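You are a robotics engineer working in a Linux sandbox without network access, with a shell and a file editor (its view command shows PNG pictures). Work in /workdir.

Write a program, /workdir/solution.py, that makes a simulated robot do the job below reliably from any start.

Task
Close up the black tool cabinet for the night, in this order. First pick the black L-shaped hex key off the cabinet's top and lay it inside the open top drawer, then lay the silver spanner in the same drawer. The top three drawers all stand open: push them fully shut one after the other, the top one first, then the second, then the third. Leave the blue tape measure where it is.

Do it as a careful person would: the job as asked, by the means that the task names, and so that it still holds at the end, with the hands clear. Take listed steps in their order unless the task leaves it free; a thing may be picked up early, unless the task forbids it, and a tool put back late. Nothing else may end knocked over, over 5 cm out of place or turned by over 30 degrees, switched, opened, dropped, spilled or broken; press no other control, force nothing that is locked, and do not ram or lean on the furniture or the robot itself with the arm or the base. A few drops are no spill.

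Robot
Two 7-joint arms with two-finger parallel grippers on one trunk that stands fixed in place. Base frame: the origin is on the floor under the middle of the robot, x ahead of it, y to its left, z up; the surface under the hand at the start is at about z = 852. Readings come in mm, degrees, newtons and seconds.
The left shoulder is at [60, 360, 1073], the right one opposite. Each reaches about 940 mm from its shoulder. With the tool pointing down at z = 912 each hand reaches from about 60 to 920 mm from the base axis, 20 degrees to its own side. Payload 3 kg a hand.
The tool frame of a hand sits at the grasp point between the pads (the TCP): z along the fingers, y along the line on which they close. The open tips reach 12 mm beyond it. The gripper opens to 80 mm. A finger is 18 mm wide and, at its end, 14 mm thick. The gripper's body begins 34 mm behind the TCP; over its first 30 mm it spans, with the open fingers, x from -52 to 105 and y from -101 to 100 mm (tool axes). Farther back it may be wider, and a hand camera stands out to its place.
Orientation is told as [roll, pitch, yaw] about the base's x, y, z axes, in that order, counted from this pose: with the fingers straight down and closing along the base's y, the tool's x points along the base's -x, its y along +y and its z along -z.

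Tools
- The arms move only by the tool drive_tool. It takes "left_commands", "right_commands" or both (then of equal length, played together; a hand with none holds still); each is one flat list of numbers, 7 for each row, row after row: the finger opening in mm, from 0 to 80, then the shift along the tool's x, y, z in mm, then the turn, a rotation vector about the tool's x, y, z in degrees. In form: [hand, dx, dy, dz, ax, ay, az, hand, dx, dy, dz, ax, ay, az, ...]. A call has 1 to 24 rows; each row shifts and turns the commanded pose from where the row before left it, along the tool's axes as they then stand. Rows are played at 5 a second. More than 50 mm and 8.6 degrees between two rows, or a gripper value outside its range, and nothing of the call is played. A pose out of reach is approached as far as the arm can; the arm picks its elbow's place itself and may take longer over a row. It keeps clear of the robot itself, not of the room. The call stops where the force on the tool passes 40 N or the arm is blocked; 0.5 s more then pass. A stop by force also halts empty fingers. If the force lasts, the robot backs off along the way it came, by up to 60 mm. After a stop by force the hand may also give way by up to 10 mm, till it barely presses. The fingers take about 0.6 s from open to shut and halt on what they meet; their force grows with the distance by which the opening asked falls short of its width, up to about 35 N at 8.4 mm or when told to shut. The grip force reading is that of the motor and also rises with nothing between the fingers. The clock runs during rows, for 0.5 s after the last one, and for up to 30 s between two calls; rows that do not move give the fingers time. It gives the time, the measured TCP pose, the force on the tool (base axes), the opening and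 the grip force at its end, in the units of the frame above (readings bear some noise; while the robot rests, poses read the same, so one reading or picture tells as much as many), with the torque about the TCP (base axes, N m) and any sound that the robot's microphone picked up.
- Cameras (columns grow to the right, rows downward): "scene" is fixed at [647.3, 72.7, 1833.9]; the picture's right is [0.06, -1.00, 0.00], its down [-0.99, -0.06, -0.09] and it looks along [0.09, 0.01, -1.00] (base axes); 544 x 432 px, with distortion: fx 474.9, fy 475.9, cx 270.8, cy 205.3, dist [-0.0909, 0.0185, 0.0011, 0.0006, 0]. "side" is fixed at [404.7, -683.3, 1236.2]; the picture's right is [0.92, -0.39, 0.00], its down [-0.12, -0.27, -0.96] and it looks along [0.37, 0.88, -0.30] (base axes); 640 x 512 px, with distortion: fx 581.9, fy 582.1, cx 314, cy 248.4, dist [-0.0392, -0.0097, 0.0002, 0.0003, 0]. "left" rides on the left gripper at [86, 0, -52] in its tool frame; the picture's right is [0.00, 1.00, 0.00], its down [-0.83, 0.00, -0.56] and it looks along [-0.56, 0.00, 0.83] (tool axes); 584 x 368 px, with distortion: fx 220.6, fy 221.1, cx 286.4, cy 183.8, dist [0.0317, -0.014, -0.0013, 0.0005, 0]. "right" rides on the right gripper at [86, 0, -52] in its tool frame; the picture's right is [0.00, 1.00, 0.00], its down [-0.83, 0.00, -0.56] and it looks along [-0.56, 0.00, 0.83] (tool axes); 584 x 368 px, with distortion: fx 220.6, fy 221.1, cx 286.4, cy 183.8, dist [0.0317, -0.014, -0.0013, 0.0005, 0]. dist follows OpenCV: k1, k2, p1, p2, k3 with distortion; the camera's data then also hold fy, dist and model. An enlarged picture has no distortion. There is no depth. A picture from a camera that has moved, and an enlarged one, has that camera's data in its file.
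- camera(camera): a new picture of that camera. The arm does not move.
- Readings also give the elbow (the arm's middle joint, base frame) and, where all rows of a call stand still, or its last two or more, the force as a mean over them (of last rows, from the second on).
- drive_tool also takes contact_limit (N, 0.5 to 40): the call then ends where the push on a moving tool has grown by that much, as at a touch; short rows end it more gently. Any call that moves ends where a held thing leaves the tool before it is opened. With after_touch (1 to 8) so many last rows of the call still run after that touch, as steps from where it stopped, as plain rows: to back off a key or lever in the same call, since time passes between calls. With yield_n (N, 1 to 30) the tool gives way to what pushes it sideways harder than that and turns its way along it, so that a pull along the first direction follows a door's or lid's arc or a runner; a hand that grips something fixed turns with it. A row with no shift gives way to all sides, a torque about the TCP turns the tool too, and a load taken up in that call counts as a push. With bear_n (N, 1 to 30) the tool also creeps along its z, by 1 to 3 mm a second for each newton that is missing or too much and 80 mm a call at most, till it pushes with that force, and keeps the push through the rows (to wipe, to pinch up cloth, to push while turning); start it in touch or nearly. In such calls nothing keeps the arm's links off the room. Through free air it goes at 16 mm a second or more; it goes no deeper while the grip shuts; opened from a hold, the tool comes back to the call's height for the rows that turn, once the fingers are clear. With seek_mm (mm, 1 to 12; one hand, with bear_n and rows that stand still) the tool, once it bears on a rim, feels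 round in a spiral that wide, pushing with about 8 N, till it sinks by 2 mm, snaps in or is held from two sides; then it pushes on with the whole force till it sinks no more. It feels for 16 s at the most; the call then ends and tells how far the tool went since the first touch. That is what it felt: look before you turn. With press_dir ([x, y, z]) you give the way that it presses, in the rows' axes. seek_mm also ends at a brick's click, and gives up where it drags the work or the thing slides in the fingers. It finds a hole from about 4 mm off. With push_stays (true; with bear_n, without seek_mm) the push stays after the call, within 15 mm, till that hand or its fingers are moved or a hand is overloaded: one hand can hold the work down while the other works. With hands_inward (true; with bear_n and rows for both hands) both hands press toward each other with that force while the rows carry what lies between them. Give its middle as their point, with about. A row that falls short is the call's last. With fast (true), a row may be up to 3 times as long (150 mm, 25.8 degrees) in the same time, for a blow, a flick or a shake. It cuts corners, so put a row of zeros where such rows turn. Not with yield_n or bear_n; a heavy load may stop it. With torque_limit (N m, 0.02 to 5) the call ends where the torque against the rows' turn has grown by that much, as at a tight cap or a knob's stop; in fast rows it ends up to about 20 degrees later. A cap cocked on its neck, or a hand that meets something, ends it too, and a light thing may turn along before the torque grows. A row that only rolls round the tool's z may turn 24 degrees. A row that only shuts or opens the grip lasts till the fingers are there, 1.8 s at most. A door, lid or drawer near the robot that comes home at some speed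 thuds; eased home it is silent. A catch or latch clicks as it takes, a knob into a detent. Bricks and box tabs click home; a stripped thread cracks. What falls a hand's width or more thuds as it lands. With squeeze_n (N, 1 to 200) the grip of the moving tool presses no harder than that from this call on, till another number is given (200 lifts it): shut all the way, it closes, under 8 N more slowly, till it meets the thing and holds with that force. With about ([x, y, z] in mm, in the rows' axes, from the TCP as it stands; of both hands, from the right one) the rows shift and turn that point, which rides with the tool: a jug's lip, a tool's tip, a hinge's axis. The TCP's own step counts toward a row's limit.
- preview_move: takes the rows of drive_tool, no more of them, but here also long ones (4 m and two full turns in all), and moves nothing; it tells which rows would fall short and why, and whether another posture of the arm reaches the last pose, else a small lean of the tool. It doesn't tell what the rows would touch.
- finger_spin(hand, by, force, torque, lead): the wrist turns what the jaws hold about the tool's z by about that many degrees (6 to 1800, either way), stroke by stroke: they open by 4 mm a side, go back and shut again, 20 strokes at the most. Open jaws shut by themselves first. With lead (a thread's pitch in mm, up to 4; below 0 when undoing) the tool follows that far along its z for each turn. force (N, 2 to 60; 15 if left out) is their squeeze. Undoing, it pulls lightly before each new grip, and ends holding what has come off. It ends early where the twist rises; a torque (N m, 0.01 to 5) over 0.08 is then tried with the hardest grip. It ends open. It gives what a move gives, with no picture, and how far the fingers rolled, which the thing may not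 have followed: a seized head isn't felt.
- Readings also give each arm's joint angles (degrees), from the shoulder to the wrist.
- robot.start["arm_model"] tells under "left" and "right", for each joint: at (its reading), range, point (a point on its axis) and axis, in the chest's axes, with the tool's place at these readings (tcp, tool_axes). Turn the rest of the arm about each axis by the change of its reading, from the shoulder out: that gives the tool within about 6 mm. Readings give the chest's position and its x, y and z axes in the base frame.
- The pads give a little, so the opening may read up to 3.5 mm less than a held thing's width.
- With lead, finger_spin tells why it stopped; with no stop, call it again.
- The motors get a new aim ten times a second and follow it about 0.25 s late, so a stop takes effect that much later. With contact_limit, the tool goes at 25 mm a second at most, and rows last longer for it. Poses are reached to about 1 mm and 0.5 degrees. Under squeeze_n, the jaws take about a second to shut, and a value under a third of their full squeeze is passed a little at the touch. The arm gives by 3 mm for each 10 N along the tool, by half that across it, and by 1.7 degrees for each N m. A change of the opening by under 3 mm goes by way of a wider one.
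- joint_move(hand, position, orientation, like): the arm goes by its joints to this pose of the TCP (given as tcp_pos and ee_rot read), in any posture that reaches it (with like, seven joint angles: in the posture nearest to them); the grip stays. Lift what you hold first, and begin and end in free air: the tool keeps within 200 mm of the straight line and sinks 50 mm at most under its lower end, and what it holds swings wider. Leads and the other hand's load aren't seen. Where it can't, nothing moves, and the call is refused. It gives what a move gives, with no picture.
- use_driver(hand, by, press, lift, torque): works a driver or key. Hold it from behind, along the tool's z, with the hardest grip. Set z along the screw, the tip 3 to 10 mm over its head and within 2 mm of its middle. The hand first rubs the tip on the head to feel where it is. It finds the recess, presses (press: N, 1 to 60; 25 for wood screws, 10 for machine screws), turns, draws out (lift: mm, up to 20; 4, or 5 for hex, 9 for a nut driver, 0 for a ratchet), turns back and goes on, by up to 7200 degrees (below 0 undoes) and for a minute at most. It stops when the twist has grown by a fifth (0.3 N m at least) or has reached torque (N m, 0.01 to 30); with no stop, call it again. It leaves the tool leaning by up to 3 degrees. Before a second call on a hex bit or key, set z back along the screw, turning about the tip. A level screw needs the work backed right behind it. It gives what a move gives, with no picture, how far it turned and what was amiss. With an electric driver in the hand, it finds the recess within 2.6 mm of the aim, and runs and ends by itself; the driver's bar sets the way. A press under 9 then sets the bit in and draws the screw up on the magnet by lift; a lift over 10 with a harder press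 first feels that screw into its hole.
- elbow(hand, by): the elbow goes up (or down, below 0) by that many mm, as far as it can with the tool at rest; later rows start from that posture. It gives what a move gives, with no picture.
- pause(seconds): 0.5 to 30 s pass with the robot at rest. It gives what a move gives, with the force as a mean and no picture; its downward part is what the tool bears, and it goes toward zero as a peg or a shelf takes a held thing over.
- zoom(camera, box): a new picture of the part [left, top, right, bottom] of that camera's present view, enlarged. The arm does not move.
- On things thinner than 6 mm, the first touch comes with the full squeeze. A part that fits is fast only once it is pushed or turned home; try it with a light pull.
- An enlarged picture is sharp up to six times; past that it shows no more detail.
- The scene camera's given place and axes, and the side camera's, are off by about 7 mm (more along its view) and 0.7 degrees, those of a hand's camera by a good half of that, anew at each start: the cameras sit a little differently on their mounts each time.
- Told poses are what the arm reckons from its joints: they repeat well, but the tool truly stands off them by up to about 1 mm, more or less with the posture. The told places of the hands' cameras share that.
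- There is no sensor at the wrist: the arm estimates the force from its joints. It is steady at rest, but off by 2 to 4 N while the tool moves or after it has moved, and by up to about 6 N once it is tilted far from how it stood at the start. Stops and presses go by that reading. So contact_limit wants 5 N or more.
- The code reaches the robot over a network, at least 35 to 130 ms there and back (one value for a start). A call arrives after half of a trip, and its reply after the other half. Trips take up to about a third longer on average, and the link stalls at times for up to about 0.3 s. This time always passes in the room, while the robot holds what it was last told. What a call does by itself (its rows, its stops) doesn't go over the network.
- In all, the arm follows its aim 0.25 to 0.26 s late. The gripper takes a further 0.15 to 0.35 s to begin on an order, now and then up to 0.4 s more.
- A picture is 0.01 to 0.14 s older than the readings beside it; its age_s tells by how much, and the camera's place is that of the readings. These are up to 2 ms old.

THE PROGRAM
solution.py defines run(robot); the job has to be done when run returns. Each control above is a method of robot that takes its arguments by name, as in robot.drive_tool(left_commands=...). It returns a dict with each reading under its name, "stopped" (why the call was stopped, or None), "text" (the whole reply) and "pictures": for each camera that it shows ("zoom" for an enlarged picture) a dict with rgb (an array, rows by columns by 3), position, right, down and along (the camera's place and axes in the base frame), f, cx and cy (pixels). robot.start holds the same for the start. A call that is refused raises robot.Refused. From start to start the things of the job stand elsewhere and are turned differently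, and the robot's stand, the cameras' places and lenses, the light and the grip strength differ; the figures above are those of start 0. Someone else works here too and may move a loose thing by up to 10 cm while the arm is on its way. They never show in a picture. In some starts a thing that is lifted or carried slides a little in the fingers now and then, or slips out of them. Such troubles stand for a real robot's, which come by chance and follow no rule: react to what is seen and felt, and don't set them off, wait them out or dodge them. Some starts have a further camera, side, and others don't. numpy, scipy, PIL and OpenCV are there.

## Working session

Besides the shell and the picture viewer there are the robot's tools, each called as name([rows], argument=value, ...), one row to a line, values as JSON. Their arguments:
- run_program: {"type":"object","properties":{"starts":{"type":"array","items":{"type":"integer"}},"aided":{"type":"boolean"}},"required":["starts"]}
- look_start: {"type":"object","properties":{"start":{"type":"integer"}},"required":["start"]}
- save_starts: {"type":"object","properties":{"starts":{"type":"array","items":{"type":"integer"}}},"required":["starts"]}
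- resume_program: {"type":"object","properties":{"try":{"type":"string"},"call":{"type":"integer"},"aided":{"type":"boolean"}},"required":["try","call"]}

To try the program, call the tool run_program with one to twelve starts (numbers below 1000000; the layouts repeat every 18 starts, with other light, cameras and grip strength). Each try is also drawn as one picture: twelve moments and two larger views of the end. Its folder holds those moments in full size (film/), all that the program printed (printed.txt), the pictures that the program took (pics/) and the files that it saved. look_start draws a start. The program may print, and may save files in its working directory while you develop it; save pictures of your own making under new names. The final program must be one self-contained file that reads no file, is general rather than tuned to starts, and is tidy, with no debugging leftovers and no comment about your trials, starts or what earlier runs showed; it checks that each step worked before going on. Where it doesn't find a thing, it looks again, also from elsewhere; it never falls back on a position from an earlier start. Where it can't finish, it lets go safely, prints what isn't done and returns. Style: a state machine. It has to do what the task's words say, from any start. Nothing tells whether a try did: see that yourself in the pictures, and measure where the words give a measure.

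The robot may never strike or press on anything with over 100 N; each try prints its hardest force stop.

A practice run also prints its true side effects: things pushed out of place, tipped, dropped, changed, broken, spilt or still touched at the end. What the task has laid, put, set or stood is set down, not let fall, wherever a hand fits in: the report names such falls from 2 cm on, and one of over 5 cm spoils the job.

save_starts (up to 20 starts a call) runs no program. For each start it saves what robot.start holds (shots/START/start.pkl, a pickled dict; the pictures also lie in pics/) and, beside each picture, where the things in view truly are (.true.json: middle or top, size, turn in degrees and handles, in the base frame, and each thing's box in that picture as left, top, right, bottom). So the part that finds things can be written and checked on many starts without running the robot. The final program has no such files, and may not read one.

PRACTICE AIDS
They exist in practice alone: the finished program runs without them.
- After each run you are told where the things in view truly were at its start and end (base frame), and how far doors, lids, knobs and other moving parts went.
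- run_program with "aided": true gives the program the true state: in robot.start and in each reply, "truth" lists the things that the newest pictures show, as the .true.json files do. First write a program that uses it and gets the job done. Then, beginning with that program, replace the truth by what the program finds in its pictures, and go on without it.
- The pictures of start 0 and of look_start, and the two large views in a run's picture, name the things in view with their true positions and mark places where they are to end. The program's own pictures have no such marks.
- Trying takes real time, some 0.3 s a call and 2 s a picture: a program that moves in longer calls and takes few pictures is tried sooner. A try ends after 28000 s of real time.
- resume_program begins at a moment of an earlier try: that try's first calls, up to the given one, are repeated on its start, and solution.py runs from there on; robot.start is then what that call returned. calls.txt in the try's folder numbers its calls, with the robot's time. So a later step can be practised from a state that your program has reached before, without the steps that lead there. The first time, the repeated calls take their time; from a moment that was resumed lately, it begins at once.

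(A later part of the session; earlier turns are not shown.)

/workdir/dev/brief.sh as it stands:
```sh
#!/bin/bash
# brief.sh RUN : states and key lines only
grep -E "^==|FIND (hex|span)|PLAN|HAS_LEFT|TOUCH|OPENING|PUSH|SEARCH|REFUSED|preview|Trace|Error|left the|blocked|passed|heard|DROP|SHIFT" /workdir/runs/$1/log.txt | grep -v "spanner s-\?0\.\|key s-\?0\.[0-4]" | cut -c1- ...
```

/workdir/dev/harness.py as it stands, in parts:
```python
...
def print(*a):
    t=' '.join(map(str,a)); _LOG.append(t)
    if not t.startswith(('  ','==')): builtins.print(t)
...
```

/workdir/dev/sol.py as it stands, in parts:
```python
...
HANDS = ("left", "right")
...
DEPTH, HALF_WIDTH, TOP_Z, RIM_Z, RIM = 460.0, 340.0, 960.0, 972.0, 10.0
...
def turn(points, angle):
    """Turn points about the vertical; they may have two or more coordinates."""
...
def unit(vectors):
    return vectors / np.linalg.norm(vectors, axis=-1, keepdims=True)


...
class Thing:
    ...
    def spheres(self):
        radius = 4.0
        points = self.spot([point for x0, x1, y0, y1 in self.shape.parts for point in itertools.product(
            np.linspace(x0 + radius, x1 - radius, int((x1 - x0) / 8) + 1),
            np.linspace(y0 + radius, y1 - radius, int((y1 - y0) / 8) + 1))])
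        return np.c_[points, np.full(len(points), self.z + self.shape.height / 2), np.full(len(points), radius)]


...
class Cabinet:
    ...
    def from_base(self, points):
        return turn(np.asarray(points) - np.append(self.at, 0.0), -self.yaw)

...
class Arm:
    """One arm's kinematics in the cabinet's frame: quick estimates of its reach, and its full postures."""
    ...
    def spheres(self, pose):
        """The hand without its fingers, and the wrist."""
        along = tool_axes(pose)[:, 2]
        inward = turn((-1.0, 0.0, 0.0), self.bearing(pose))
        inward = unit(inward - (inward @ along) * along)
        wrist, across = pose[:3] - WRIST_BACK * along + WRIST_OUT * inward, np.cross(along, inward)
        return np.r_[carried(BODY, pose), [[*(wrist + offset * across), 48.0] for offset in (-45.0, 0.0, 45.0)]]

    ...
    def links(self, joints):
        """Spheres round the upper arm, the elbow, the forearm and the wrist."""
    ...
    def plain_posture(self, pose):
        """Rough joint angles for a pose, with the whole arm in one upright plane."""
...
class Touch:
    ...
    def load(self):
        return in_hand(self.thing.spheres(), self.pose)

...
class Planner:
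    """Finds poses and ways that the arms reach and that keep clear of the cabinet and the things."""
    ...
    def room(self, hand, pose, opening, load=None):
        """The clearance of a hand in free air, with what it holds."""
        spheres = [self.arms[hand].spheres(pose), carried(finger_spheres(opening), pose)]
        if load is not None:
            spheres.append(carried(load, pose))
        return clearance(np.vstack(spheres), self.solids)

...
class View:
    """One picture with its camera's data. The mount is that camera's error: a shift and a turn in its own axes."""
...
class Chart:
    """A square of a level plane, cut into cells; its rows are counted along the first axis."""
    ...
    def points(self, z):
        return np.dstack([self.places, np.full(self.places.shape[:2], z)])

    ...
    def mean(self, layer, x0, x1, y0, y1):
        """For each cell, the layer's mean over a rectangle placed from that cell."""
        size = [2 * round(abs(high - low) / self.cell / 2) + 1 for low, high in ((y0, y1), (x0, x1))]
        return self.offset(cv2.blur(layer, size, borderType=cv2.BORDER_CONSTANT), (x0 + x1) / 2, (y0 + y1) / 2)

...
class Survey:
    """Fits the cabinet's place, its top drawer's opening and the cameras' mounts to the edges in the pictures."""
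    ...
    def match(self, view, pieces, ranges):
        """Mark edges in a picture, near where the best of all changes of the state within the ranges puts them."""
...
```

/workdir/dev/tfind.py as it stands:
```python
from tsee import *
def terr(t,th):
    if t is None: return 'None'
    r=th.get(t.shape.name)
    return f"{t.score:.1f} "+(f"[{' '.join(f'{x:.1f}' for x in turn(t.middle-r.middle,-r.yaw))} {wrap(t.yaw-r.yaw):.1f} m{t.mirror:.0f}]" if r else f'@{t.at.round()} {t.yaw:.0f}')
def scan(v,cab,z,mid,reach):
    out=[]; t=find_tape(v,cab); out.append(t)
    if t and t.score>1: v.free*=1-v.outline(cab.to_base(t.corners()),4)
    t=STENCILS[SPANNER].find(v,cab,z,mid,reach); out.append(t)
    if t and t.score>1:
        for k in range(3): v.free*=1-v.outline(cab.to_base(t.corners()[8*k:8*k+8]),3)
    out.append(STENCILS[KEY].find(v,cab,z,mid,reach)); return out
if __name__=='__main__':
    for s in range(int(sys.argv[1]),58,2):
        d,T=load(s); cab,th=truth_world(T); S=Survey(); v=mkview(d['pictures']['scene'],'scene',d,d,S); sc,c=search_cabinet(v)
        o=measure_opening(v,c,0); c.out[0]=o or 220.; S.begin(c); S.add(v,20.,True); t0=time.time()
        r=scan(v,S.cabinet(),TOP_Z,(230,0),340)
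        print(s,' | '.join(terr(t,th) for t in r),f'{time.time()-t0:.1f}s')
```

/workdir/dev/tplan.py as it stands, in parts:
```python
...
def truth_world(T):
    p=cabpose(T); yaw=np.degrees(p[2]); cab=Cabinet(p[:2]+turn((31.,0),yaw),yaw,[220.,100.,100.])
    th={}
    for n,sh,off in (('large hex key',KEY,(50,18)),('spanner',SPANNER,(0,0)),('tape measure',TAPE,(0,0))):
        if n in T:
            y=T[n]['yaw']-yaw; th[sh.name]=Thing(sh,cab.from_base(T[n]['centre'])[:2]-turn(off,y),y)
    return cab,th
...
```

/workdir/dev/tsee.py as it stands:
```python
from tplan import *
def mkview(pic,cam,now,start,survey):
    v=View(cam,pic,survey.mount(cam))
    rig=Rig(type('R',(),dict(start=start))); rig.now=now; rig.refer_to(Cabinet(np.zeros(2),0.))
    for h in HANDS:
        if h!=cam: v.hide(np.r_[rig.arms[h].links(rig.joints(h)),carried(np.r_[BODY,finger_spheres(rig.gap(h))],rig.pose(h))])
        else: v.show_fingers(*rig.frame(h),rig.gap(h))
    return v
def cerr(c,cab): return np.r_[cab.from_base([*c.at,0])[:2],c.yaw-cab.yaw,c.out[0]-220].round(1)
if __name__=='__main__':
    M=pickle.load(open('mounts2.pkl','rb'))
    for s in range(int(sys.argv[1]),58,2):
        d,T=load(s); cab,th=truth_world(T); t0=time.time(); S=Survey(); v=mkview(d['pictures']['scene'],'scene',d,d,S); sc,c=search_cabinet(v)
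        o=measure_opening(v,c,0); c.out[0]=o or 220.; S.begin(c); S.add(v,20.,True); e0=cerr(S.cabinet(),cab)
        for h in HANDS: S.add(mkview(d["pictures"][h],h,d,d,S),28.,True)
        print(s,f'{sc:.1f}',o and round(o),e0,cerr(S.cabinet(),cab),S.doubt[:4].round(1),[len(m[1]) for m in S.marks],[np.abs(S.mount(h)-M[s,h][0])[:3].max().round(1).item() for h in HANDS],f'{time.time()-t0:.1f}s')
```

View /workdir/dev/m1.png

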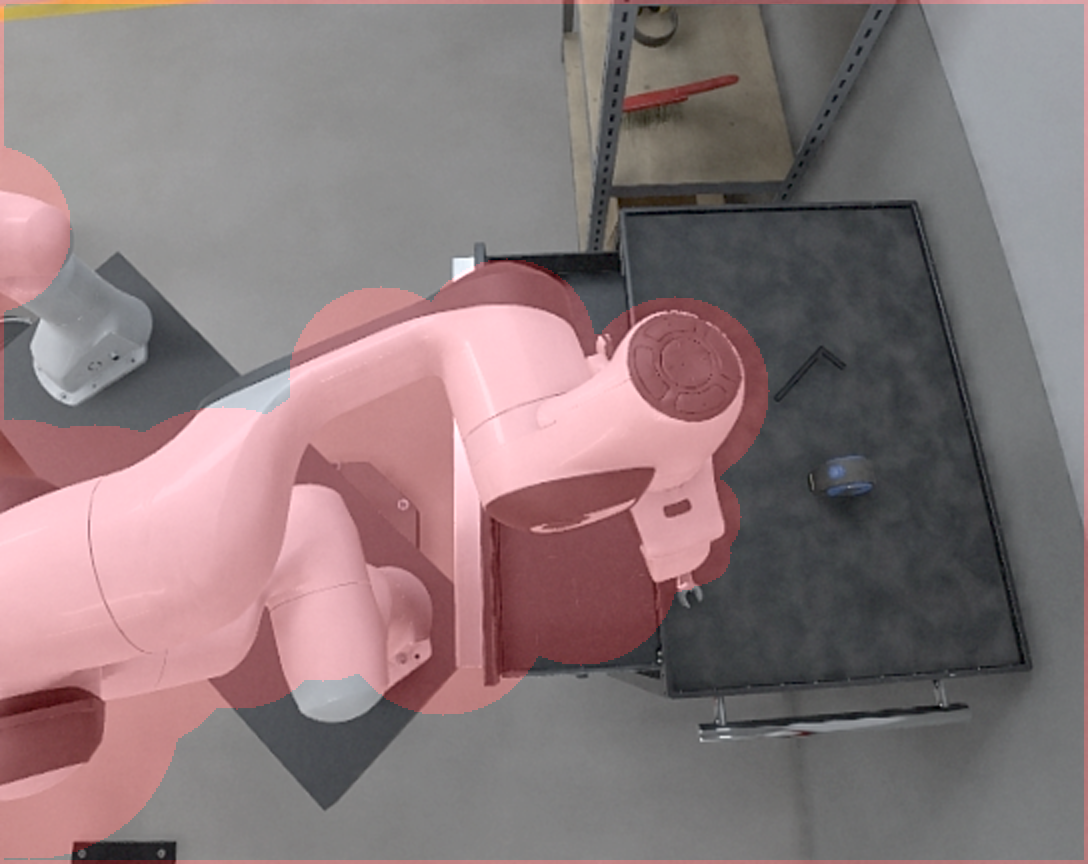

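```bash
cd /workdir/dev; cat > tpark.py <<'EOF'
from tfind import *
for s in range(58):
    d,T=load(s); cab,th=truth_world(T); S=Survey()
    arms={h:Arm(h,d,cab) for h in HANDS}; P=Planner(cab,arms,[]); v=View('scene',d['pictures']['scene'],np.zeros(6)); eye=cab.from_base(v.position)
    pts=Chart((80.,0.),320.,40.).points(TOP_Z).reshape(-1,3); rays=unit(pts-eye); out=''
    for h in HANDS:
        arm=arms[h]; out+=f' | {h[0]}'
        for ang in (0,15,30,55,80,100):
            yaw=arm.ahead+arm.side*ang; pose=np.array([*(arm.shoulder+turn((340.,0,130.),yaw)),yaw,0.])
            sp=np.r_[arm.links(arm.plain_posture(pose)),arm.spheres(pose)]
            hid=(np.linalg.norm(np.cross(rays[:,None],sp[:,:3]-eye),axis=2)<sp[:,3]+12).any(axis=1).mean()
            out+=f' {hid*100:2.0f}/{min(P.room(h,pose,80.),999):3.0f}'
    if 1: print(f'{s:2d} {cab.yaw:3.0f}',eye.round(),out)
EOF
python3 tpark.py
```

```text
 0  45 [ -70.   94. 1834.]  | l  0/ 14  0/-42  0/-118  0/-126  0/-94  0/-29 | r  0/370  0/416  0/473  0/590  0/718  0/797
 1   0 [-198.   35. 1806.]  | l  0/276  0/281  0/312  0/361  0/485  0/601 | r  0/283  0/284  0/294  0/358  0/485  0/600
 2   0 [-109. -186. 1812.]  | l  0/233  0/223  0/236  0/308  0/436  0/551 | r  0/266  0/266  0/280  0/323  0/436  0/546
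 3   0 [-112. -214. 1936.]  | l  0/293  0/310  0/356  0/407  0/535  0/650 | r  0/293  0/310  0/356  0/408  0/535  0/650
 4   0 [-122. -224. 1760.]  | l  0/266  0/257  0/259  0/308  0/436  0/551 | r  0/266  0/257  0/259  0/308  0/436  0/551
 5 -45 [ -54.  143. 1867.]  | l  0/485  0/554  0/629  0/757  0/857  0/900 | r 15/240 18/225 13/221  1/220  0/148  0/147
 6  45 [-196.  -15. 1820.]  | l 10/240  4/225  0/174  0/ 33  0/ 29  0/ 71 | r  0/445  0/495  0/563  0/691  0/819  0/888
 7 -45 [-342. -125. 1773.]  | l  0/445  0/495  0/563  0/691  0/818  0/888 | r 33/240 17/225  3/174  0/ 33  0/ 29  0/ 71
 8  45 [-121. -147. 1837.]  | l  0/232  0/163  0/ 76  0/ -6  0/  6  0/ 71 | r  0/445  0/492  0/552  0/678  0/810  0/888
 9   0 [-163.  280. 1988.]  | l  0/266  0/256  0/259  0/307  0/435  0/550 | r  0/266  0/257  0/259  0/308  0/435  0/550
10   0 [-191.  134. 1813.]  | l  0/283  0/283  0/294  0/357  0/485  0/600 | r  0/276  0/281  0/312  0/361  0/485  0/601
11   0 [ -83.   83. 1823.]  | l  0/266  0/256  0/259  0/308  0/435  0/550 | r  0/266  0/257  0/259  0/308  0/436  0/551
12   0 [-266.  -40. 1788.]  | l  0/233  0/222  0/236  0/308  0/435  0/550 | r  1/266  0/266  0/280  0/323  0/435  0/546
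13   0 [-132.   57. 1799.]  | l  0/266  0/268  0/274  0/311  0/435  0/551 | r  0/250  0/236  0/246  0/308  0/436  0/551
14   0 [-328.  -20. 1753.]  | l  0/266  0/256  0/259  0/308  0/435  0/550 | r  0/266  0/257  0/259  0/308  0/436  0/551
15   0 [ -93.  274. 1778.]  | l  0/268  0/267  0/282  0/358  0/485  0/600 | r  0/276  0/275  0/285  0/360  0/466  0/553
16   0 [-116.  -14. 1814.]  | l  0/276  0/291  0/308  0/358  0/485  0/600 | r  0/276  0/291  0/308  0/358  0/486  0/601
17 -45 [-171. -134. 1780.]  | l  0/445  0/495  0/563  0/691  0/818  0/888 | r 18/240 13/225  4/174  0/ 33  0/ 29  0/ 71
18  45 [-152.  -61. 1829.]  | l  0/ 14  0/-42  0/-118  0/-126  0/-95  0/-29 | r  0/370  0/416  0/473  0/590  0/718  0/797
19   0 [ -71.  -65. 1819.]  | l  0/276  0/281  0/312  0/361  0/485  0/601 | r  0/283  0/284  0/295  0/358  0/486  0/601
20   0 [ -82.  -53. 1854.]  | l  0/233  0/222  0/235  0/307  0/435  0/550 | r  0/266  0/266  0/280  0/323  0/435  0/546
21   0 [-125.  -63. 2194.]  | l  0/292  0/310  0/356  0/407  0/535  0/650 | r  0/293  0/310  0/356  0/408  0/535  0/650
22   0 [-277.  128. 1762.]  | l  0/266  0/256  0/259  0/308  0/435  0/550 | r  0/266  0/257  0/259  0/308  0/436  0/551
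23 -45 [-143. -274. 1868.]  | l  0/485  0/554  0/629  0/757  0/857  0/900 | r 22/240 37/225 43/221 31/220 10/148  2/147
24  45 [ -92.  200. 1787.]  | l 16/240 14/225  7/174  0/ 33  0/ 29  0/ 71 | r  0/445  0/495  0/563  0/691  0/818  0/888
25 -45 [-137.  -30. 1818.]  | l  0/445  0/495  0/563  0/691  0/818  0/888 | r 10/240  6/225  1/174  0/ 33  0/ 29  0/ 71
26  45 [-103. -231. 1814.]  | l  0/231  0/162  0/ 75  0/ -6  0/  6  0/ 71 | r  0/445  0/492  0/552  0/678  0/810  0/888
27   0 [-147.  177. 1814.]  | l  0/266  0/256  0/259  0/308  0/435  0/550 | r  0/266  0/257  0/259  0/308  0/435  0/550
28   0 [ -63.  159. 1820.]  | l  0/283  0/284  0/294  0/358  0/485  0/600 | r  0/276  0/281  0/312  0/361  0/485  0/601
29   0 [-180.  -19. 1810.]  | l  0/266  0/257  0/259  0/308  0/435  0/550 | r  0/266  0/257  0/259  0/308  0/436  0/551
30   0 [-107.  337. 1982.]  | l  0/233  0/222  0/236  0/308  0/435  0/550 | r  0/266  0/266  0/280  0/323  0/435  0/546
31   0 [ -52.  -31. 1835.]  | l  0/266  0/268  0/274  0/311  0/435  0/551 | r  0/249  0/236  0/246  0/308  0/435  0/550
32   0 [-464. -116. 2259.]  | l  0/266  0/257  0/259  0/308  0/435  0/550 | r  1/266  0/257  0/259  0/308  0/436  0/551
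33   0 [-185.  585. 1946.]  | l  0/268  0/267  0/282  0/358  0/485  0/601 | r  0/276  0/275  0/285  0/360  0/466  0/553
34   0 [-268.  -84. 1780.]  | l  0/276  0/291  0/308  0/357  0/485  0/600 | r  0/276  0/291  0/308  0/358  0/485  0/600
35 -45 [ -70.   30. 1825.]  | l  0/445  0/495  0/563  0/691  0/818  0/888 | r  6/240  3/225  0/174  0/ 33  0/ 29  0/ 71
36  45 [ -94.   63. 1833.]  | l  0/ 14  0/-41  0/-119  0/-127  0/-95  0/-30 | r  0/369  0/416  0/473  0/589  0/718  0/796
37   0 [ -97. -224. 1796.]  | l  0/276  0/281  0/312  0/361  0/485  0/601 | r  0/283  0/284  0/294  0/358  0/485  0/600
38   0 [ -49.  275. 1794.]  | l  0/233  0/222  0/236  0/308  0/435  0/550 | r  0/266  0/266  0/280  0/323  0/435  0/546
39   0 [-101.  103. 2018.]  | l  0/293  0/310  0/356  0/408  0/535  0/650 | r  0/293  0/310  0/356  0/408  0/535  0/650
40   0 [-314.  102. 1732.]  | l  0/266  0/256  0/259  0/308  0/435  0/550 | r  0/266  0/257  0/259  0/308  0/436  0/551
41 -45 [ -64.  301. 1810.]  | l  0/485  0/554  0/629  0/757  0/857  0/900 | r 14/240 13/225  5/220  0/220  0/148  0/147
42  45 [-104.  -19. 1813.]  | l  8/240  4/225  0/174  0/ 33  0/ 29  0/ 71 | r  0/445  0/495  0/563  0/691  0/819  0/888
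43 -45 [-327.  -71. 1775.]  | l  0/445  0/495  0/563  0/691  0/818  0/888 | r 23/240  9/225  1/174  0/ 33  0/ 29  0/ 71
44  45 [-142.  336. 1764.]  | l 18/231 13/163  3/ 76  0/ -6  0/  6  0/ 71 | r  0/445  0/492  0/552  0/678  0/810  0/888
45   0 [ -90.   52. 1839.]  | l  0/266  0/257  0/259  0/308  0/435  0/550 | r  0/266  0/257  0/259  0/308  0/436  0/551
46   0 [-111.  -22. 1835.]  | l  0/283  0/284  0/294  0/358  0/485  0/600 | r  0/276  0/281  0/312  0/361  0/486  0/602
47   0 [ -84.  116. 1813.]  | l  0/266  0/256  0/259  0/308  0/435  0/550 | r  0/266  0/257  0/259  0/308  0/436  0/551
48   0 [-189.   67. 1805.]  | l  0/233  0/222  0/236  0/308  0/435  0/550 | r  0/266  0/266  0/280  0/323  0/436  0/546
49   0 [-177. -117. 1782.]  | l  0/266  0/268  0/274  0/311  0/435  0/551 | r  0/250  0/236  0/246  0/308  0/436  0/551
50   0 [ -99.  234. 1785.]  | l  0/266  0/256  0/259  0/307  0/435  0/550 | r  0/266  0/257  0/259  0/308  0/435  0/550
51   0 [-103. -135. 1817.]  | l  0/268  0/267  0/282  0/358  0/485  0/600 | r  0/276  0/275  0/285  0/360  0/466  0/553
52   0 [-168.   33. 1803.]  | l  0/276  0/291  0/308  0/358  0/485  0/600 | r  0/276  0/291  0/308  0/358  0/486  0/601
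53 -45 [ -31.  232. 1808.]  | l  0/445  0/495  0/563  0/691  0/819  0/888 | r  2/240  0/225  0/174  0/ 33  0/ 29  0/ 71
54  45 [-164.  176. 1815.]  | l  0/ 14  0/-42  0/-118  0/-126  0/-94  0/-29 | r  0/370  0/416  0/473  0/590  0/718  0/797
55   0 [-145.  364. 1967.]  | l  0/276  0/281  0/312  0/361  0/485  0/601 | r  0/283  0/284  0/294  0/358  0/485  0/600
56   0 [-238. -138. 1791.]  | l  0/233  0/222  0/236  0/308  0/435  0/550 | r  2/266  0/266  0/280  0/323  0/435  0/546
57   0 [-302.   80. 1806.]  | l  0/293  0/310  0/356  0/408  0/535  0/650 | r  0/293  0/310  0/356  0/408  0/536  0/651
```

```bash
cd /workdir/dev; ./brief.sh 012_start21 170 | sed -n 12,75p; grep -l SLIDE ../runs/0*/log.txt
```

```text
  FIND hex key s2.9 [186 240] 133 z960 err[0.9 -0.7] 0.6
  PLAN SLIDE left [155 272 984 -182 40] sw0.0 open0.0 cost39 -> [84 254 984 -182 40] n1 3.5s
== SLIDE t56 call38
  TOUCH -0.2 F[-0.1 -1.0 0.3]
== AIM t73 call47
  FIND hex key s3.0 [116 224] 136 z960 err[-0.0 -1.1] 0.3
== APPROACH t73 call48
  PLAN pick left [85 255 973 -44 -10] sw0.0 open35.0 cost22 -> [-63 160 865 -18 -10] n3 0.6s
== AIM t84 call55
  FIND hex key s3.9 [113 229] 137 z960 err[6.3 -1.3] 1.3
  PLAN pick left [81 259 973 -43 -10] sw0.0 open35.0 cost19 -> [-64 160 865 -18 -10] n3 0.5s
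  HAS_LEFT False hex key s3.9 [113 229] 137 z960 err[6.3 -1.3] 1.3
== PINCH t91 call61
  TOUCH -0.2 F[1.7 1.6 1.0]
== CARRY t99 call67
== LAY t104 call71
  TOUCH 1.1 F[1.2 1.7 0.3]
== CONFIRM t122 call80
  FIND hex key s3.0 [-19 146] 163 z852 err[3.1 -1.0] 1.1
== APPROACH t122 call81
  PLAN SLIDE right [77 -38 984 158 40] sw0.0 open0.0 cost48 -> [44 -211 984 136 40] n1 1.8s
== AIM t142 call94
  FIND spanner s4.5 [79 -40] 112 z960 err[-1.5 -1.1] 0.4
  PLAN SLIDE right [78 -39 984 157 40] sw0.0 open0.0 cost48 -> [44 -211 984 135 40] n1 1.7s
== SLIDE t149 call99
  TOUCH -2.7 F[-0.4 0.0 1.9]
== AIM t170 call109
  FIND spanner s4.5 [46 -208] 100 z960 err[-0.5 -1.2] -0.1
== APPROACH t170 call110
  PLAN SLIDE right [48 -204 983 70 -20] sw0.0 open0.0 cost31 -> [68 -209 983 48 -20] n1 1.8s
== AIM t178 call114
  FIND spanner s4.6 [46 -207] 101 z960 err[0.8 -0.8] 0.7
  PLAN SLIDE right [47 -203 983 71 -20] sw0.0 open0.0 cost32 -> [67 -209 983 49 -20] n1 1.7s
== SLIDE t185 call119
  TOUCH -2.7 F[-0.4 -0.3 0.9]
== AIM t201 call128
  FIND spanner s4.6 [62 -210] 93 z960 err[0.3 -0.1] 1.0
== APPROACH t201 call129
  PLAN SLIDE right [64 -206 983 63 -20] sw0.0 open0.0 cost22 -> [68 -209 983 41 -20] n1 2.0s
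== AIM t205 call131
  FIND spanner s4.5 [64 -209] 93 z960 err[1.3 -0.6] 0.5
  PLAN SLIDE right [66 -205 983 63 -20] sw0.0 open0.0 cost22 -> [68 -209 983 41 -20] n1 1.7s
== SLIDE t212 call136
  TOUCH -2.6 F[-0.7 -0.0 1.7]
== AIM t229 call145
  FIND spanner s4.8 [64 -212] 92 z960 err[0.5 -0.7] 1.4
== APPROACH t229 call146
  PLAN SLIDE right [67 -209 983 47 -20] sw0.0 open0.0 cost24 -> [48 -209 983 47 -20] n1 1.8s
== AIM t233 call148
  FIND spanner s4.8 [64 -212] 92 z960 err[0.7 -1.0] 1.4
  PLAN SLIDE right [67 -208 983 47 -20] sw0.0 open0.0 cost24 -> [48 -209 983 47 -20] n1 1.8s
== SLIDE t240 call153
  TOUCH -2.6 F[0.7 0.2 1.9]
== AIM t255 call162
  FIND spanner s4.7 [46 -213] 88 z960 err[1.4 -1.5] 0.5
== APPROACH t255 call163
  PLAN pick right [46 -213 973 88 -10] sw0.0 open28.0 cost35 -> [-90 -160 865 42 -10] n3 1.2s
== AIM t260 call166
  FIND spanner s4.7 [45 -213] 87 z960 err[1.4 -0.8] -0.3
  PLAN pick right [45 -213 973 87 -10] sw0.0 open28.0 cost34 -> [-90 -160 865 42 -10] n3 0.3s
  HAS_LEFT False spanner s4.7 [45 -213] 87 z960 err[1.4 -0.8] -0.3
== PINCH t266 call172
  TOUCH 0.6 F[-0.3 0.2 1.6]
== CARRY t274 call178
../runs/007_start0/log.txt
../runs/007_start2/log.txt
../runs/007_start3/log.txt
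../runs/007_start4/log.txt
../runs/008_start10/log.txt
../runs/008_start11/log.txt
../runs/008_start8/log.txt
../runs/008_start9/log.txt
../runs/009_start13/log.txt
../runs/009_start16/log.txt
../runs/009_start17/log.txt
../runs/010_start0/log.txt
../runs/010_start2/log.txt
../runs/011_start16/log.txt
../runs/011_start17/log.txt
../runs/011_start3/log.txt
../runs/011_start4/log.txt
../runs/011_start8/log.txt
../runs/012_start18/log.txt
../runs/012_start20/log.txt
../runs/012_start21/log.txt
../runs/012_start22/log.txt
../runs/012_start26/log.txt
../runs/012_start27/log.txt
../runs/012_start28/log.txt
../runs/012_start29/log.txt
```

```bash
cd /workdir/dev; cat > tsl.py <<'EOF'
import glob,re,numpy as np
rows=[]
for f in sorted(glob.glob('/workdir/runs/0*/log.txt')):
    L=open(f).read().split('\n')
    for i,l in enumerate(L):
        if l.startswith('== SLIDE'):
            pl=[x for x in L[:i] if 'PLAN' in x][-1]
            m=re.findall(r'\[(.*?)\]',pl)
            if len(m)<2: continue
            a,b=[np.array(list(map(float,x.split()))) for x in m[:2]]
            def finds(LL): 
                return [(x.split()[1],float(re.search(r' s(-?[\d.]+)',x).group(1)),np.array(list(map(float,re.search(r'\[(.*?)\]',x).group(1).split()))),float(re.search(r'\] (-?\d+) z',x).group(1))) for x in LL if re.match(r'  FIND (hex|span)',x)]
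            lays=sum(x.startswith('== CONFIRM') for x in L[:i]); name='spanner' if lays else 'hex'
            bf=[x for x in finds(L[:i]) if x[0]==name and x[1]>1]; af=[x for x in finds(L[i:]) if x[0]==name and x[1]>1]
            if not bf or not af: continue
            d=(af[0][3]-bf[-1][3]+180)%360-180
            rows.append((name,abs(a[4]),f.split('/')[3],round(np.hypot(*(b-a)[:2])),b[3]-a[3],d,round(np.hypot(*(af[0][2]-bf[-1][2]-(b-a)[:2])))))
for r in sorted(rows): print(*r)
EOF
python3 tsl.py
```

```text
hex 30.0 008_start11 102 0.0 2.0 2
hex 40.0 007_start3 70 0.0 6.0 4
hex 40.0 009_start13 137 0.0 0.0 2
hex 40.0 011_start16 97 0.0 4.0 1
hex 40.0 012_start21 73 0.0 3.0 2
hex 48.0 011_start17 40 0.0 0.0 1
hex 48.0 011_start3 72 0.0 0.0 0
hex 48.0 011_start4 42 0.0 17.0 24
hex 48.0 011_start8 75 0.0 0.0 1
spanner 0.0 009_start17 51 0.0 -5.0 4
spanner 20.0 007_start3 19 0.0 -5.0 3
spanner 20.0 007_start3 20 -25.0 -9.0 4
spanner 20.0 008_start11 71 0.0 6.0 3
spanner 20.0 008_start8 92 0.0 -2.0 2
spanner 20.0 012_start21 4 -22.0 -1.0 2
spanner 20.0 012_start21 19 0.0 -4.0 1
spanner 20.0 012_start21 21 -22.0 -8.0 5
spanner 20.0 012_start26 70 0.0 3.0 2
spanner 20.0 012_start29 56 0.0 6.0 3
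spanner 30.0 007_start4 129 0.0 15.0 6
spanner 30.0 008_start9 86 0.0 -2.0 1
spanner 30.0 012_start18 86 0.0 0.0 4
spanner 30.0 012_start22 117 0.0 12.0 9
spanner 30.0 012_start27 70 0.0 3.0 3
spanner 40.0 007_start0 101 0.0 -9.0 2
spanner 40.0 007_start2 149 0.0 3.0 3
spanner 40.0 007_start3 175 -25.0 -14.0 4
spanner 40.0 009_start16 114 0.0 -1.0 3
spanner 40.0 010_start2 149 0.0 5.0 5
spanner 40.0 012_start20 143 0.0 2.0 3
spanner 40.0 012_start21 175 -22.0 -12.0 4
spanner 40.0 012_start28 158 0.0 -1.0 2
spanner 48.0 011_start16 75 -22.0 -15.0 5
spanner 48.0 011_start17 65 0.0 1.0 6
spanner 48.0 011_start3 169 -22.0 -20.0 25
spanner 48.0 011_start4 173 0.0 12.0 16
spanner 48.0 011_start8 67 0.0 3.0 4
```

```bash
cd /workdir; sed -n 30,42p runs/012_start25/calls.txt | cut -c1-150; cat > solution.py <<'EOF'
import numpy as np
from scipy.spatial.transform import Rotation
def run(robot):
    now={}
    def call(n,**k):
        r=getattr(robot,n)(**k); now.update(r); return r
    call('pause',seconds=.5)
    def axes(): return Rotation.from_euler('xyz',now['right_ee_rot'],degrees=True).as_matrix()@np.diag([-1.,1,-1])
    def z(): return now['right_tcp_pos'][2]
    def go(dz,n,g,**k):
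        d=np.array([0,0,dz/n])@axes(); return call('drive_tool',right_commands=[g,*d.tolist(),0,0,0]*n,**k)['stopped']
    def show(t): print('  ',t,now['right_tcp_pos'],now['right_ee_rot'],now['right_wrist_force'],now['right_finger_gap'],now['right_gripper_force'])
    for lift,sq in ((1.,200),(0.,200),(-.7,200),(1.,200),(0.,200),(2.,200)):
        print('variant',lift,sq)
        go(978-z(),5,35.,contact_limit=8); go(-10,14,35.,contact_limit=5); call('pause',seconds=.5); show('touch'); z0=z()
        if lift: go(lift,1,35.)
        show('eased'); go(0,3,0.); show('shut'); call('pause',seconds=.5); show('rest')
        s=go(24,3,0.); show('lifted '+str(s)[:50])
        if not s:
            go(z0+4-z(),5,0.,contact_limit=8); go(-8,12,0.,contact_limit=5); call('pause',seconds=.5); show('down'); go(.5,1,0.)
        go(0,3,35.); go(995-z(),3,35.); call('pause',seconds=.5)
EOF
```

```text
30 41.9 s preview_move
31 44.7 s drive_tool
32 47.0 s drive_tool
33 48.1 s pause
34 48.2 s camera
35 49.9 s drive_tool
36 52.5 s drive_tool
37 53.6 s pause
38 54.4 s drive_tool
39 56.2 s drive_tool
40 57.3 s pause
41 58.6 s drive_tool
42 60.1 s drive_tool
```

resume_program(try="012_start25", call=34, aided=true)

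```text
start 25: the program ran to its end; ended at 139 s after 63 calls; force stops 0; side effects: none; picture: runs/013_start25/film.png
truly, at the start (base frame, mm): large hex key middle [883.0, -315.0, 965.0], turned -140.0 degrees; top tool cabinet drawer inside top [623.0, -340.0, 852.0], turned -135.0 degrees; spanner middle [749.0, -409.0, 964.0], turned 130.0 degrees; top tool cabinet drawer middle [559.0, -277.0, 872.0], slid to 220.0 (shut 0.0, open 375.0); second tool cabinet drawer middle [644.0, -361.0, 779.0], slid to 100.0 (shut 0.0, open 375.0); third tool cabinet drawer middle [644.0, -361.0, 685.0], slid to 100.0 (shut 0.0, open 375.0)
truly, at the end (base frame, mm): large hex key middle [889.0, -310.0, 965.0], turned -141.0 degrees; top tool cabinet drawer inside top [623.0, -340.0, 852.0], turned -135.0 degrees; spanner middle [749.0, -409.0, 964.0], turned 130.0 degrees; top tool cabinet drawer middle [559.0, -277.0, 872.0], slid to 220.0 (shut 0.0, open 375.0); second tool cabinet drawer middle [644.0, -361.0, 779.0], slid to 100.0 (shut 0.0, open 375.0); third tool cabinet drawer middle [644.0, -361.0, 685.0], slid to 100.0 (shut 0.0, open 375.0); tape measure middle [880.0, -435.0, 993.0], turned 135.0 degrees
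truly, parts that move: top tool cabinet drawer slides from 0 (shut) to 375 (open) mm: 220 at the start, 220 to 220 on the way, 220 at the end; second tool cabinet drawer slides from 0 (shut) to 375 (open) mm: 100 at the start, 100 to 100 on the way, 100 at the end; third tool cabinet drawer slides from 0 (shut) to 375 (open) mm: 100 at the start, 100 to 100 on the way, 100 at the end; fourth tool cabinet drawer slides from 0 (shut) to 375 (open) mm: 0 at the start, 0 to 0 on the way, 0 at the end
7.0
   rest [880.3, -295.1, 977.6] [0.0, -15.4, 39.9] [-0.1, 1.6, 3.0] 7.8 36.7
   lifted stopped in row 3 (right hand): the held thing left [879.7, -295.1, 989.7] [0.1, -15.3, 39.8] [-0.7, 0.6, 0.0] 0.0 27.2
variant 0.0 200
   touch [880.1, -295.4, 974.4] [0.1, -15.4, 39.8] [0.6, 0.6, 2.1] 35.0 0.0
   eased [880.1, -295.4, 974.4] [0.1, -15.4, 39.8] [0.6, 0.6, 2.1] 35.0 0.0
   shut [880.0, -295.4, 975.1] [0.0, -15.4, 39.7] [-1.0, 0.9, 2.9] 7.8 36.7
   rest [880.1, -295.6, 976.5] [0.0, -15.5, 39.7] [-1.1, 0.0, 5.6] 7.7 36.4
   lifted stopped in row 3 (right hand): the held thing left [879.9, -295.8, 989.8] [0.1, -15.4, 39.7] [-1.3, 2.2, 0.6] 0.0 28.5
variant -0.7 200
   touch [879.8, -295.5, 974.3] [0.0, -15.4, 39.8] [-1.3, 0.7, 0.8] 35.0 0.0
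   eased [879.8, -295.5, 974.3] [0.0, -15.5, 39.8] [-1.2, 0.7, 2.4] 35.0 0.1
   shut [879.8, -295.6, 974.8] [0.0, -15.5, 39.8] [-2.5, 0.4, 3.4] 7.8 36.9
   rest [879.6, -295.5, 975.1] [0.0, -15.6, 39.8] [-1.2, 2.4, 4.1] 7.8 36.5
   lifted None [879.3, -295.4, 997.1] [0.0, -15.4, 39.8] [0.2, 0.9, -0.3] 7.7 36.7
   down [879.6, -295.2, 978.4] [0.0, -15.5, 39.8] [-0.2, 2.0, 1.0] 7.7 36.8
variant 1.0 200
   touch [879.7, -294.8, 974.2] [0.0, -15.5, 39.8] [-1.4, 2.3, 0.5] 34.6 0.1
   eased [879.4, -294.7, 975.3] [0.0, -15.5, 39.8] [-1.5, 1.6, -0.6] 34.6 0.1
   shut [879.6, -294.6, 977.5] [-0.1, -15.6, 39.9] [-0.8, 0.9, 2.8] 7.8 37.1
   rest [879.6, -294.6, 977.6] [-0.1, -15.6, 39.9] [-0.8, 0.7, 2.5] 7.8 37.4
   lifted stopped in row 3 (right hand): the held thing left [879.4, -294.7, 990.0] [0.0, -15.5, 39.8] [-0.6, 1.4, -0.1] 0.0 28.7
variant 0.0 200
   touch [879.7, -294.8, 974.2] [0.0, -15.5, 39.8] [1.2, 0.0, 0.4] 35.0 0.1
   eased [879.7, -294.8, 974.2] [0.0, -15.5, 39.8] [1.2, 0.0, 0.4] 35.0 0.1
   shut [879.6, -294.6, 975.2] [0.0, -15.6, 39.8] [-0.9, 2.0, 2.8] 7.8 36.9
   rest [879.7, -294.5, 976.6] [-0.1, -15.6, 39.9] [-1.1, 0.8, 5.4] 7.7 37.0
   lifted stopped in row 3 (right hand): the held thing left [879.3, -294.4, 990.3] [0.0, -15.5, 39.8] [-1.2, 0.7, 1.7] 0.0 28.9
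variant 2.0 200
   touch [879.2, -294.6, 974.4] [-0.1, -15.5, 39.8] [1.5, 1.1, 0.5] 35.0 0.1
   eased [879.4, -294.6, 976.3] [-0.1, -15.5, 39.8] [-1.2, 2.1, -0.1] 35.0 0.2
   shut [879.4, -294.6, 977.9] [-0.2, -15.6, 39.8] [-1.2, 0.5, 2.9] 7.7 37.7
   rest [879.4, -294.6, 977.9] [-0.2, -15.6, 39.8] [-0.9, 0.5, 3.2] 7.7 37.1
   lifted stopped in row 3 (right hand): the held thing left [879.4, -295.1, 989.4] [0.0, -15.5, 39.8] [-0.7, 0.0, 1.0] 0.0 28.8
```

```bash
cd /workdir; grep -n "== PINCH" -B8 runs/012_start26/log.txt | head -12 | cut -c1-150; cat > solution.py <<'EOF'
import numpy as np
from scipy.spatial.transform import Rotation
H='left'
def run(robot):
    now={}
    def call(n,**k):
        r=getattr(robot,n)(**k); now.update(r); return r
    call('pause',seconds=.5)
    def axes(): return Rotation.from_euler('xyz',now[H+'_ee_rot'],degrees=True).as_matrix()@np.diag([-1.,1,-1])
    def pos(): return np.array(now[H+'_tcp_pos'])
    def z(): return pos()[2]
    def go(dz,n,g,**k):
        d=np.array([0,0,dz/n])@axes(); return call('drive_tool',**{H+'_commands':[g,*d.tolist(),0,0,0]*n},**k)['stopped']
    P0,A0=pos(),axes()
    def goto(pitch):
        for n in (8,1):
            p,a=pos(),axes(); A=A0@Rotation.from_euler('y',-pitch,degrees=True).as_matrix(); rv=Rotation.from_matrix(a.T@A).as_rotvec(); rows=[]
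            for i in range(n):
                ai=a@Rotation.from_rotvec(rv*i/n).as_matrix(); rows+=[35.,*((P0-p)/n@ai).tolist(),*np.degrees(rv/n).tolist()]
            call('drive_tool',**{H+'_commands':rows}); call('pause',seconds=.5)
    for sq in (200,15):
      for pitch in (0,-10,-12.5,-15,-17.5,-20,10,12.5,15,17.5,20,25):
        for lift in ((1.,0.) if sq==200 else (0.,)):
            goto(pitch); a=axes()
            go(979-z(),5,35.,contact_limit=8); go(-11,16,35.,contact_limit=5); call('pause',seconds=.5); z0=z()
            if lift: go(lift,1,35.)
            z1=z(); go(0,3,0.,squeeze_n=sq); call('pause',seconds=1.); z2=z(); g=now[H+'_finger_gap']; F=now[H+'_wrist_force'][2]; gf=now[H+'_gripper_force']
            s=go(24,3,0.); d=np.nan
            if not s:
                call('pause',seconds=1.); go(z0+6-z(),5,0.,contact_limit=8); go(-10,14,0.,contact_limit=5); call('pause',seconds=.5); d=z()-z2; go(.5,1,0.)
            print(f"sq{sq} p{np.degrees(np.arctan2(a[2,0],-a[2,2])):.0f} l{lift:.0f} z{z0:.1f} rise{z2-z1:.1f} F{F:.0f} g{g} {gf:.0f} {'LOST' if s else 'ok'} {d:.1f}")
            go(0,3,35.); go(998-z(),3,35.)
EOF
```

```text
35-  FIND tape measure s1.1 [293 98] 164 z960 err[90.0 -49.4] -15.6
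36-  FIND spanner s0.2 [190 93] 64 z960 err[-255.8 -64.8] -177.2
37-  FIND hex key s3.2 [54 172] 334 z960 err[2.1 0.5] 0.6
38-  PLAN pick left [94 153 972 -26 0] sw15.0 open35.0 cost11 -> [-74 80 864 -18 0] n3 1.8s
39-  #26 t40 l 3 p[91.3 155.3 1071.2 -25.8 0.1] F[1 -0 -0] g35.0 q[5 8 -13 109 2 64 10]   
40-  #27 t42 l 9 p[93.5 152.4 995.3 -25.8 0.1] F[1 -1 1] g35.0 q[4 13 -13 114 4 54 9]   
41-  #29 pic4 camera left
42-  HAS_LEFT False hex key s3.2 [54 172] 334 z960 err[2.1 0.5] 0.6
43:== PINCH t43 call29
--
99-  CAB [-0.4 0.4 0.3 0.1] doubt [0.5 0.8 0.2 1.2] [22, 12] [-1.3 -2.0 11.4 -0.2 0.1 0.5]
100-  FIND None
```

```bash
cd /workdir; grep "FIND tape" runs/012_start26/log.txt | head -4; grep -n "== PINCH" -B8 runs/012_start24/log.txt | head -9 | cut -c1-150;  grep "FIND tape" runs/012_start24/log.txt | head -2
```

```text
  FIND tape measure s1.5 [382 50] 180 z960 err[1.3 -8.8] 0.7
  FIND tape measure s1.1 [293 98] 164 z960 err[90.0 -49.4] -15.6
38-  FIND tape measure s1.5 [312 51] 180 z960 err[0.9 1.4] -0.2
39-  FIND spanner s1.0 [86 -42] 345 z960 err[-95.0 -16.2] 17.7
40-  FIND hex key s3.4 [141 81] 160 z960 err[3.1 0.7] 0.3
41-  PLAN pick left [109 93 972 -20 0] sw15.0 open35.0 cost10 -> [-71 -40 864 -12 0] n3 0.7s
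42-  #29 t42 l 3 p[112.0 92.1 1070.7 -20.6 -0.2] F[-0 -0 1] g34.6 q[2 7 -14 110 2 63 11]   
43-  #30 t45 l 9 p[109.8 93.0 996.1 -20.6 0.2] F[1 -1 1] g34.6 q[2 12 -14 116 4 54 10]   
44-  #32 pic4 camera left
45-  HAS_LEFT False hex key s3.4 [141 81] 160 z960 err[3.1 0.7] 0.3
46:== PINCH t46 call32
  FIND tape measure s1.6 [311 51] 180 z960 err[2.6 1.5] -0.2
  FIND tape measure s1.5 [312 51] 180 z960 err[0.9 1.4] -0.2
```

resume_program(try="012_start26", call=29, aided=true)

```text
start 26: the program ran to its end; ended at 996 s after 625 calls; force stops 0; side effects: none; picture: runs/014_start26/film.png
truly, at the start (base frame, mm): large hex key middle [647.0, 460.0, 965.0], turned 19.0 degrees; top tool cabinet drawer inside top [694.0, 269.0, 852.0], turned -45.0 degrees; spanner middle [895.0, 247.0, 964.0], turned -73.0 degrees; top tool cabinet drawer middle [630.0, 206.0, 872.0], slid to 220.0 (shut 0.0, open 375.0); second tool cabinet drawer middle [715.0, 291.0, 779.0], slid to 100.0 (shut 0.0, open 375.0); third tool cabinet drawer middle [715.0, 291.0, 685.0], slid to 100.0 (shut 0.0, open 375.0)
truly, at the end (base frame, mm): large hex key middle [647.0, 459.0, 965.0], turned 20.0 degrees; top tool cabinet drawer inside top [694.0, 269.0, 852.0], turned -45.0 degrees; spanner middle [895.0, 247.0, 964.0], turned -73.0 degrees; top tool cabinet drawer middle [630.0, 206.0, 872.0], slid to 220.0 (shut 0.0, open 375.0); second tool cabinet drawer middle [715.0, 291.0, 779.0], slid to 100.0 (shut 0.0, open 375.0); third tool cabinet drawer middle [715.0, 291.0, 685.0], slid to 100.0 (shut 0.0, open 375.0); tape measure middle [927.0, 574.0, 993.0], turned -135.0 degrees; fourth tool cabinet drawer middle [786.0, 361.0, 592.0], slid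 to 0.0 (shut 0.0, open 375.0)
truly, parts that move: top tool cabinet drawer slides from 0 (shut) to 375 (open) mm: 220 at the start, 220 to 220 on the way, 220 at the end; second tool cabinet drawer slides from 0 (shut) to 375 (open) mm: 100 at the start, 100 to 100 on the way, 100 at the end; third tool cabinet drawer slides from 0 (shut) to 375 (open) mm: 100 at the start, 100 to 100 on the way, 100 at the end; fourth tool cabinet drawer slides from 0 (shut) to 375 (open) mm: 0 at the start, 0 to 0 on the way, 0 at the end
sq200 p0 l1 z972.4 rise-0.1 F0 g8.1 25 ok 0.1
sq200 p0 l0 z972.6 rise0.0 F1 g8.1 25 ok -0.1
sq200 p10 l1 z973.9 rise0.0 F0 g8.1 25 ok -0.2
sq200 p10 l0 z973.8 rise0.0 F0 g8.1 25 ok 0.1
sq200 p13 l1 z974.2 rise1.6 F2 g7.9 25 ok 1.5
sq200 p13 l0 z974.4 rise-0.1 F1 g8.1 25 ok 0.1
sq200 p15 l1 z974.4 rise1.0 F2 g7.9 26 ok 2.0
sq200 p15 l0 z974.6 rise0.5 F3 g7.9 25 ok 3.7
sq200 p17 l1 z974.5 rise0.3 F1 g7.9 25 ok 0.2
sq200 p17 l0 z974.6 rise0.4 F2 g7.9 25 ok 2.0
sq200 p20 l1 z974.9 rise0.0 F-2 g8.1 25 ok 0.3
sq200 p20 l0 z974.9 rise0.1 F1 g8.1 25 ok 0.6
sq200 p-10 l1 z973.6 rise0.0 F0 g8.1 25 ok -0.1
sq200 p-10 l0 z973.6 rise0.5 F2 g8.1 25 ok 0.2
sq200 p-12 l1 z974.1 rise1.4 F3 g7.9 25 ok 1.8
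sq200 p-12 l0 z973.9 rise0.0 F0 g8.1 25 ok 0.3
sq200 p-15 l1 z974.4 rise1.2 F2 g7.9 25 ok 12.6
sq200 p-15 l0 z974.3 rise0.9 F2 g7.9 25 ok 3.5
sq200 p-17 l1 z974.7 rise1.4 F2 g7.9 25 ok 2.0
sq200 p-17 l0 z974.4 rise0.4 F2 g7.9 25 ok 4.1
sq200 p-20 l1 z974.7 rise0.1 F-1 g7.9 26 ok 0.0
sq200 p-20 l0 z974.7 rise0.0 F1 g7.9 25 ok 0.1
sq200 p-25 l1 z975.2 rise0.0 F0 g8.1 25 ok 0.2
sq200 p-25 l0 z975.1 rise0.0 F0 g8.1 25 ok 0.1
sq15 p0 l0 z972.6 rise0.0 F-0 g8.4 17 ok 0.1
sq15 p10 l0 z973.8 rise0.0 F0 g8.4 17 ok 0.2
sq15 p13 l0 z974.2 rise0.0 F0 g8.4 16 ok -0.1
sq15 p15 l0 z974.4 rise0.4 F1 g8.1 16 ok 2.4
sq15 p18 l0 z974.6 rise0.3 F0 g8.1 17 ok 1.6
sq15 p20 l0 z975.1 rise0.0 F2 g8.4 14 ok -0.2
sq15 p-10 l0 z973.9 rise0.0 F0 g8.4 17 ok 0.0
sq15 p-12 l0 z974.2 rise0.1 F0 g8.4 16 ok -0.1
sq15 p-15 l0 z974.4 rise0.5 F0 g8.1 15 ok 2.9
sq15 p-18 l0 z974.6 rise0.2 F1 g8.1 17 ok 2.5
sq15 p-20 l0 z975.1 rise-0.1 F1 g8.1 16 ok -0.2
sq15 p-25 l0 z974.9 rise0.1 F0 g8.4 16 ok 0.0
```

```bash
cat /workdir/runs/014*/printed.txt
```

```text
sq200 p0 l1 z972.4 rise-0.1 F0 g8.1 25 ok 0.1
sq200 p0 l0 z972.6 rise0.0 F1 g8.1 25 ok -0.1
sq200 p10 l1 z973.9 rise0.0 F0 g8.1 25 ok -0.2
sq200 p10 l0 z973.8 rise0.0 F0 g8.1 25 ok 0.1
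sq200 p13 l1 z974.2 rise1.6 F2 g7.9 25 ok 1.5
sq200 p13 l0 z974.4 rise-0.1 F1 g8.1 25 ok 0.1
sq200 p15 l1 z974.4 rise1.0 F2 g7.9 26 ok 2.0
sq200 p15 l0 z974.6 rise0.5 F3 g7.9 25 ok 3.7
sq200 p17 l1 z974.5 rise0.3 F1 g7.9 25 ok 0.2
sq200 p17 l0 z974.6 rise0.4 F2 g7.9 25 ok 2.0
sq200 p20 l1 z974.9 rise0.0 F-2 g8.1 25 ok 0.3
sq200 p20 l0 z974.9 rise0.1 F1 g8.1 25 ok 0.6
sq200 p-10 l1 z973.6 rise0.0 F0 g8.1 25 ok -0.1
sq200 p-10 l0 z973.6 rise0.5 F2 g8.1 25 ok 0.2
sq200 p-12 l1 z974.1 rise1.4 F3 g7.9 25 ok 1.8
sq200 p-12 l0 z973.9 rise0.0 F0 g8.1 25 ok 0.3
sq200 p-15 l1 z974.4 rise1.2 F2 g7.9 25 ok 12.6
sq200 p-15 l0 z974.3 rise0.9 F2 g7.9 25 ok 3.5
sq200 p-17 l1 z974.7 rise1.4 F2 g7.9 25 ok 2.0
sq200 p-17 l0 z974.4 rise0.4 F2 g7.9 25 ok 4.1
sq200 p-20 l1 z974.7 rise0.1 F-1 g7.9 26 ok 0.0
sq200 p-20 l0 z974.7 rise0.0 F1 g7.9 25 ok 0.1
sq200 p-25 l1 z975.2 rise0.0 F0 g8.1 25 ok 0.2
sq200 p-25 l0 z975.1 rise0.0 F0 g8.1 25 ok 0.1
sq15 p0 l0 z972.6 rise0.0 F-0 g8.4 17 ok 0.1
sq15 p10 l0 z973.8 rise0.0 F0 g8.4 17 ok 0.2
sq15 p13 l0 z974.2 rise0.0 F0 g8.4 16 ok -0.1
sq15 p15 l0 z974.4 rise0.4 F1 g8.1 16 ok 2.4
sq15 p18 l0 z974.6 rise0.3 F0 g8.1 17 ok 1.6
sq15 p20 l0 z975.1 rise0.0 F2 g8.4 14 ok -0.2
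sq15 p-10 l0 z973.9 rise0.0 F0 g8.4 17 ok 0.0
sq15 p-12 l0 z974.2 rise0.1 F0 g8.4 16 ok -0.1
sq15 p-15 l0 z974.4 rise0.5 F0 g8.1 15 ok 2.9
sq15 p-18 l0 z974.6 rise0.2 F1 g8.1 17 ok 2.5
sq15 p-20 l0 z975.1 rise-0.1 F1 g8.1 16 ok -0.2
sq15 p-25 l0 z974.9 rise0.1 F0 g8.4 16 ok 0.0
```

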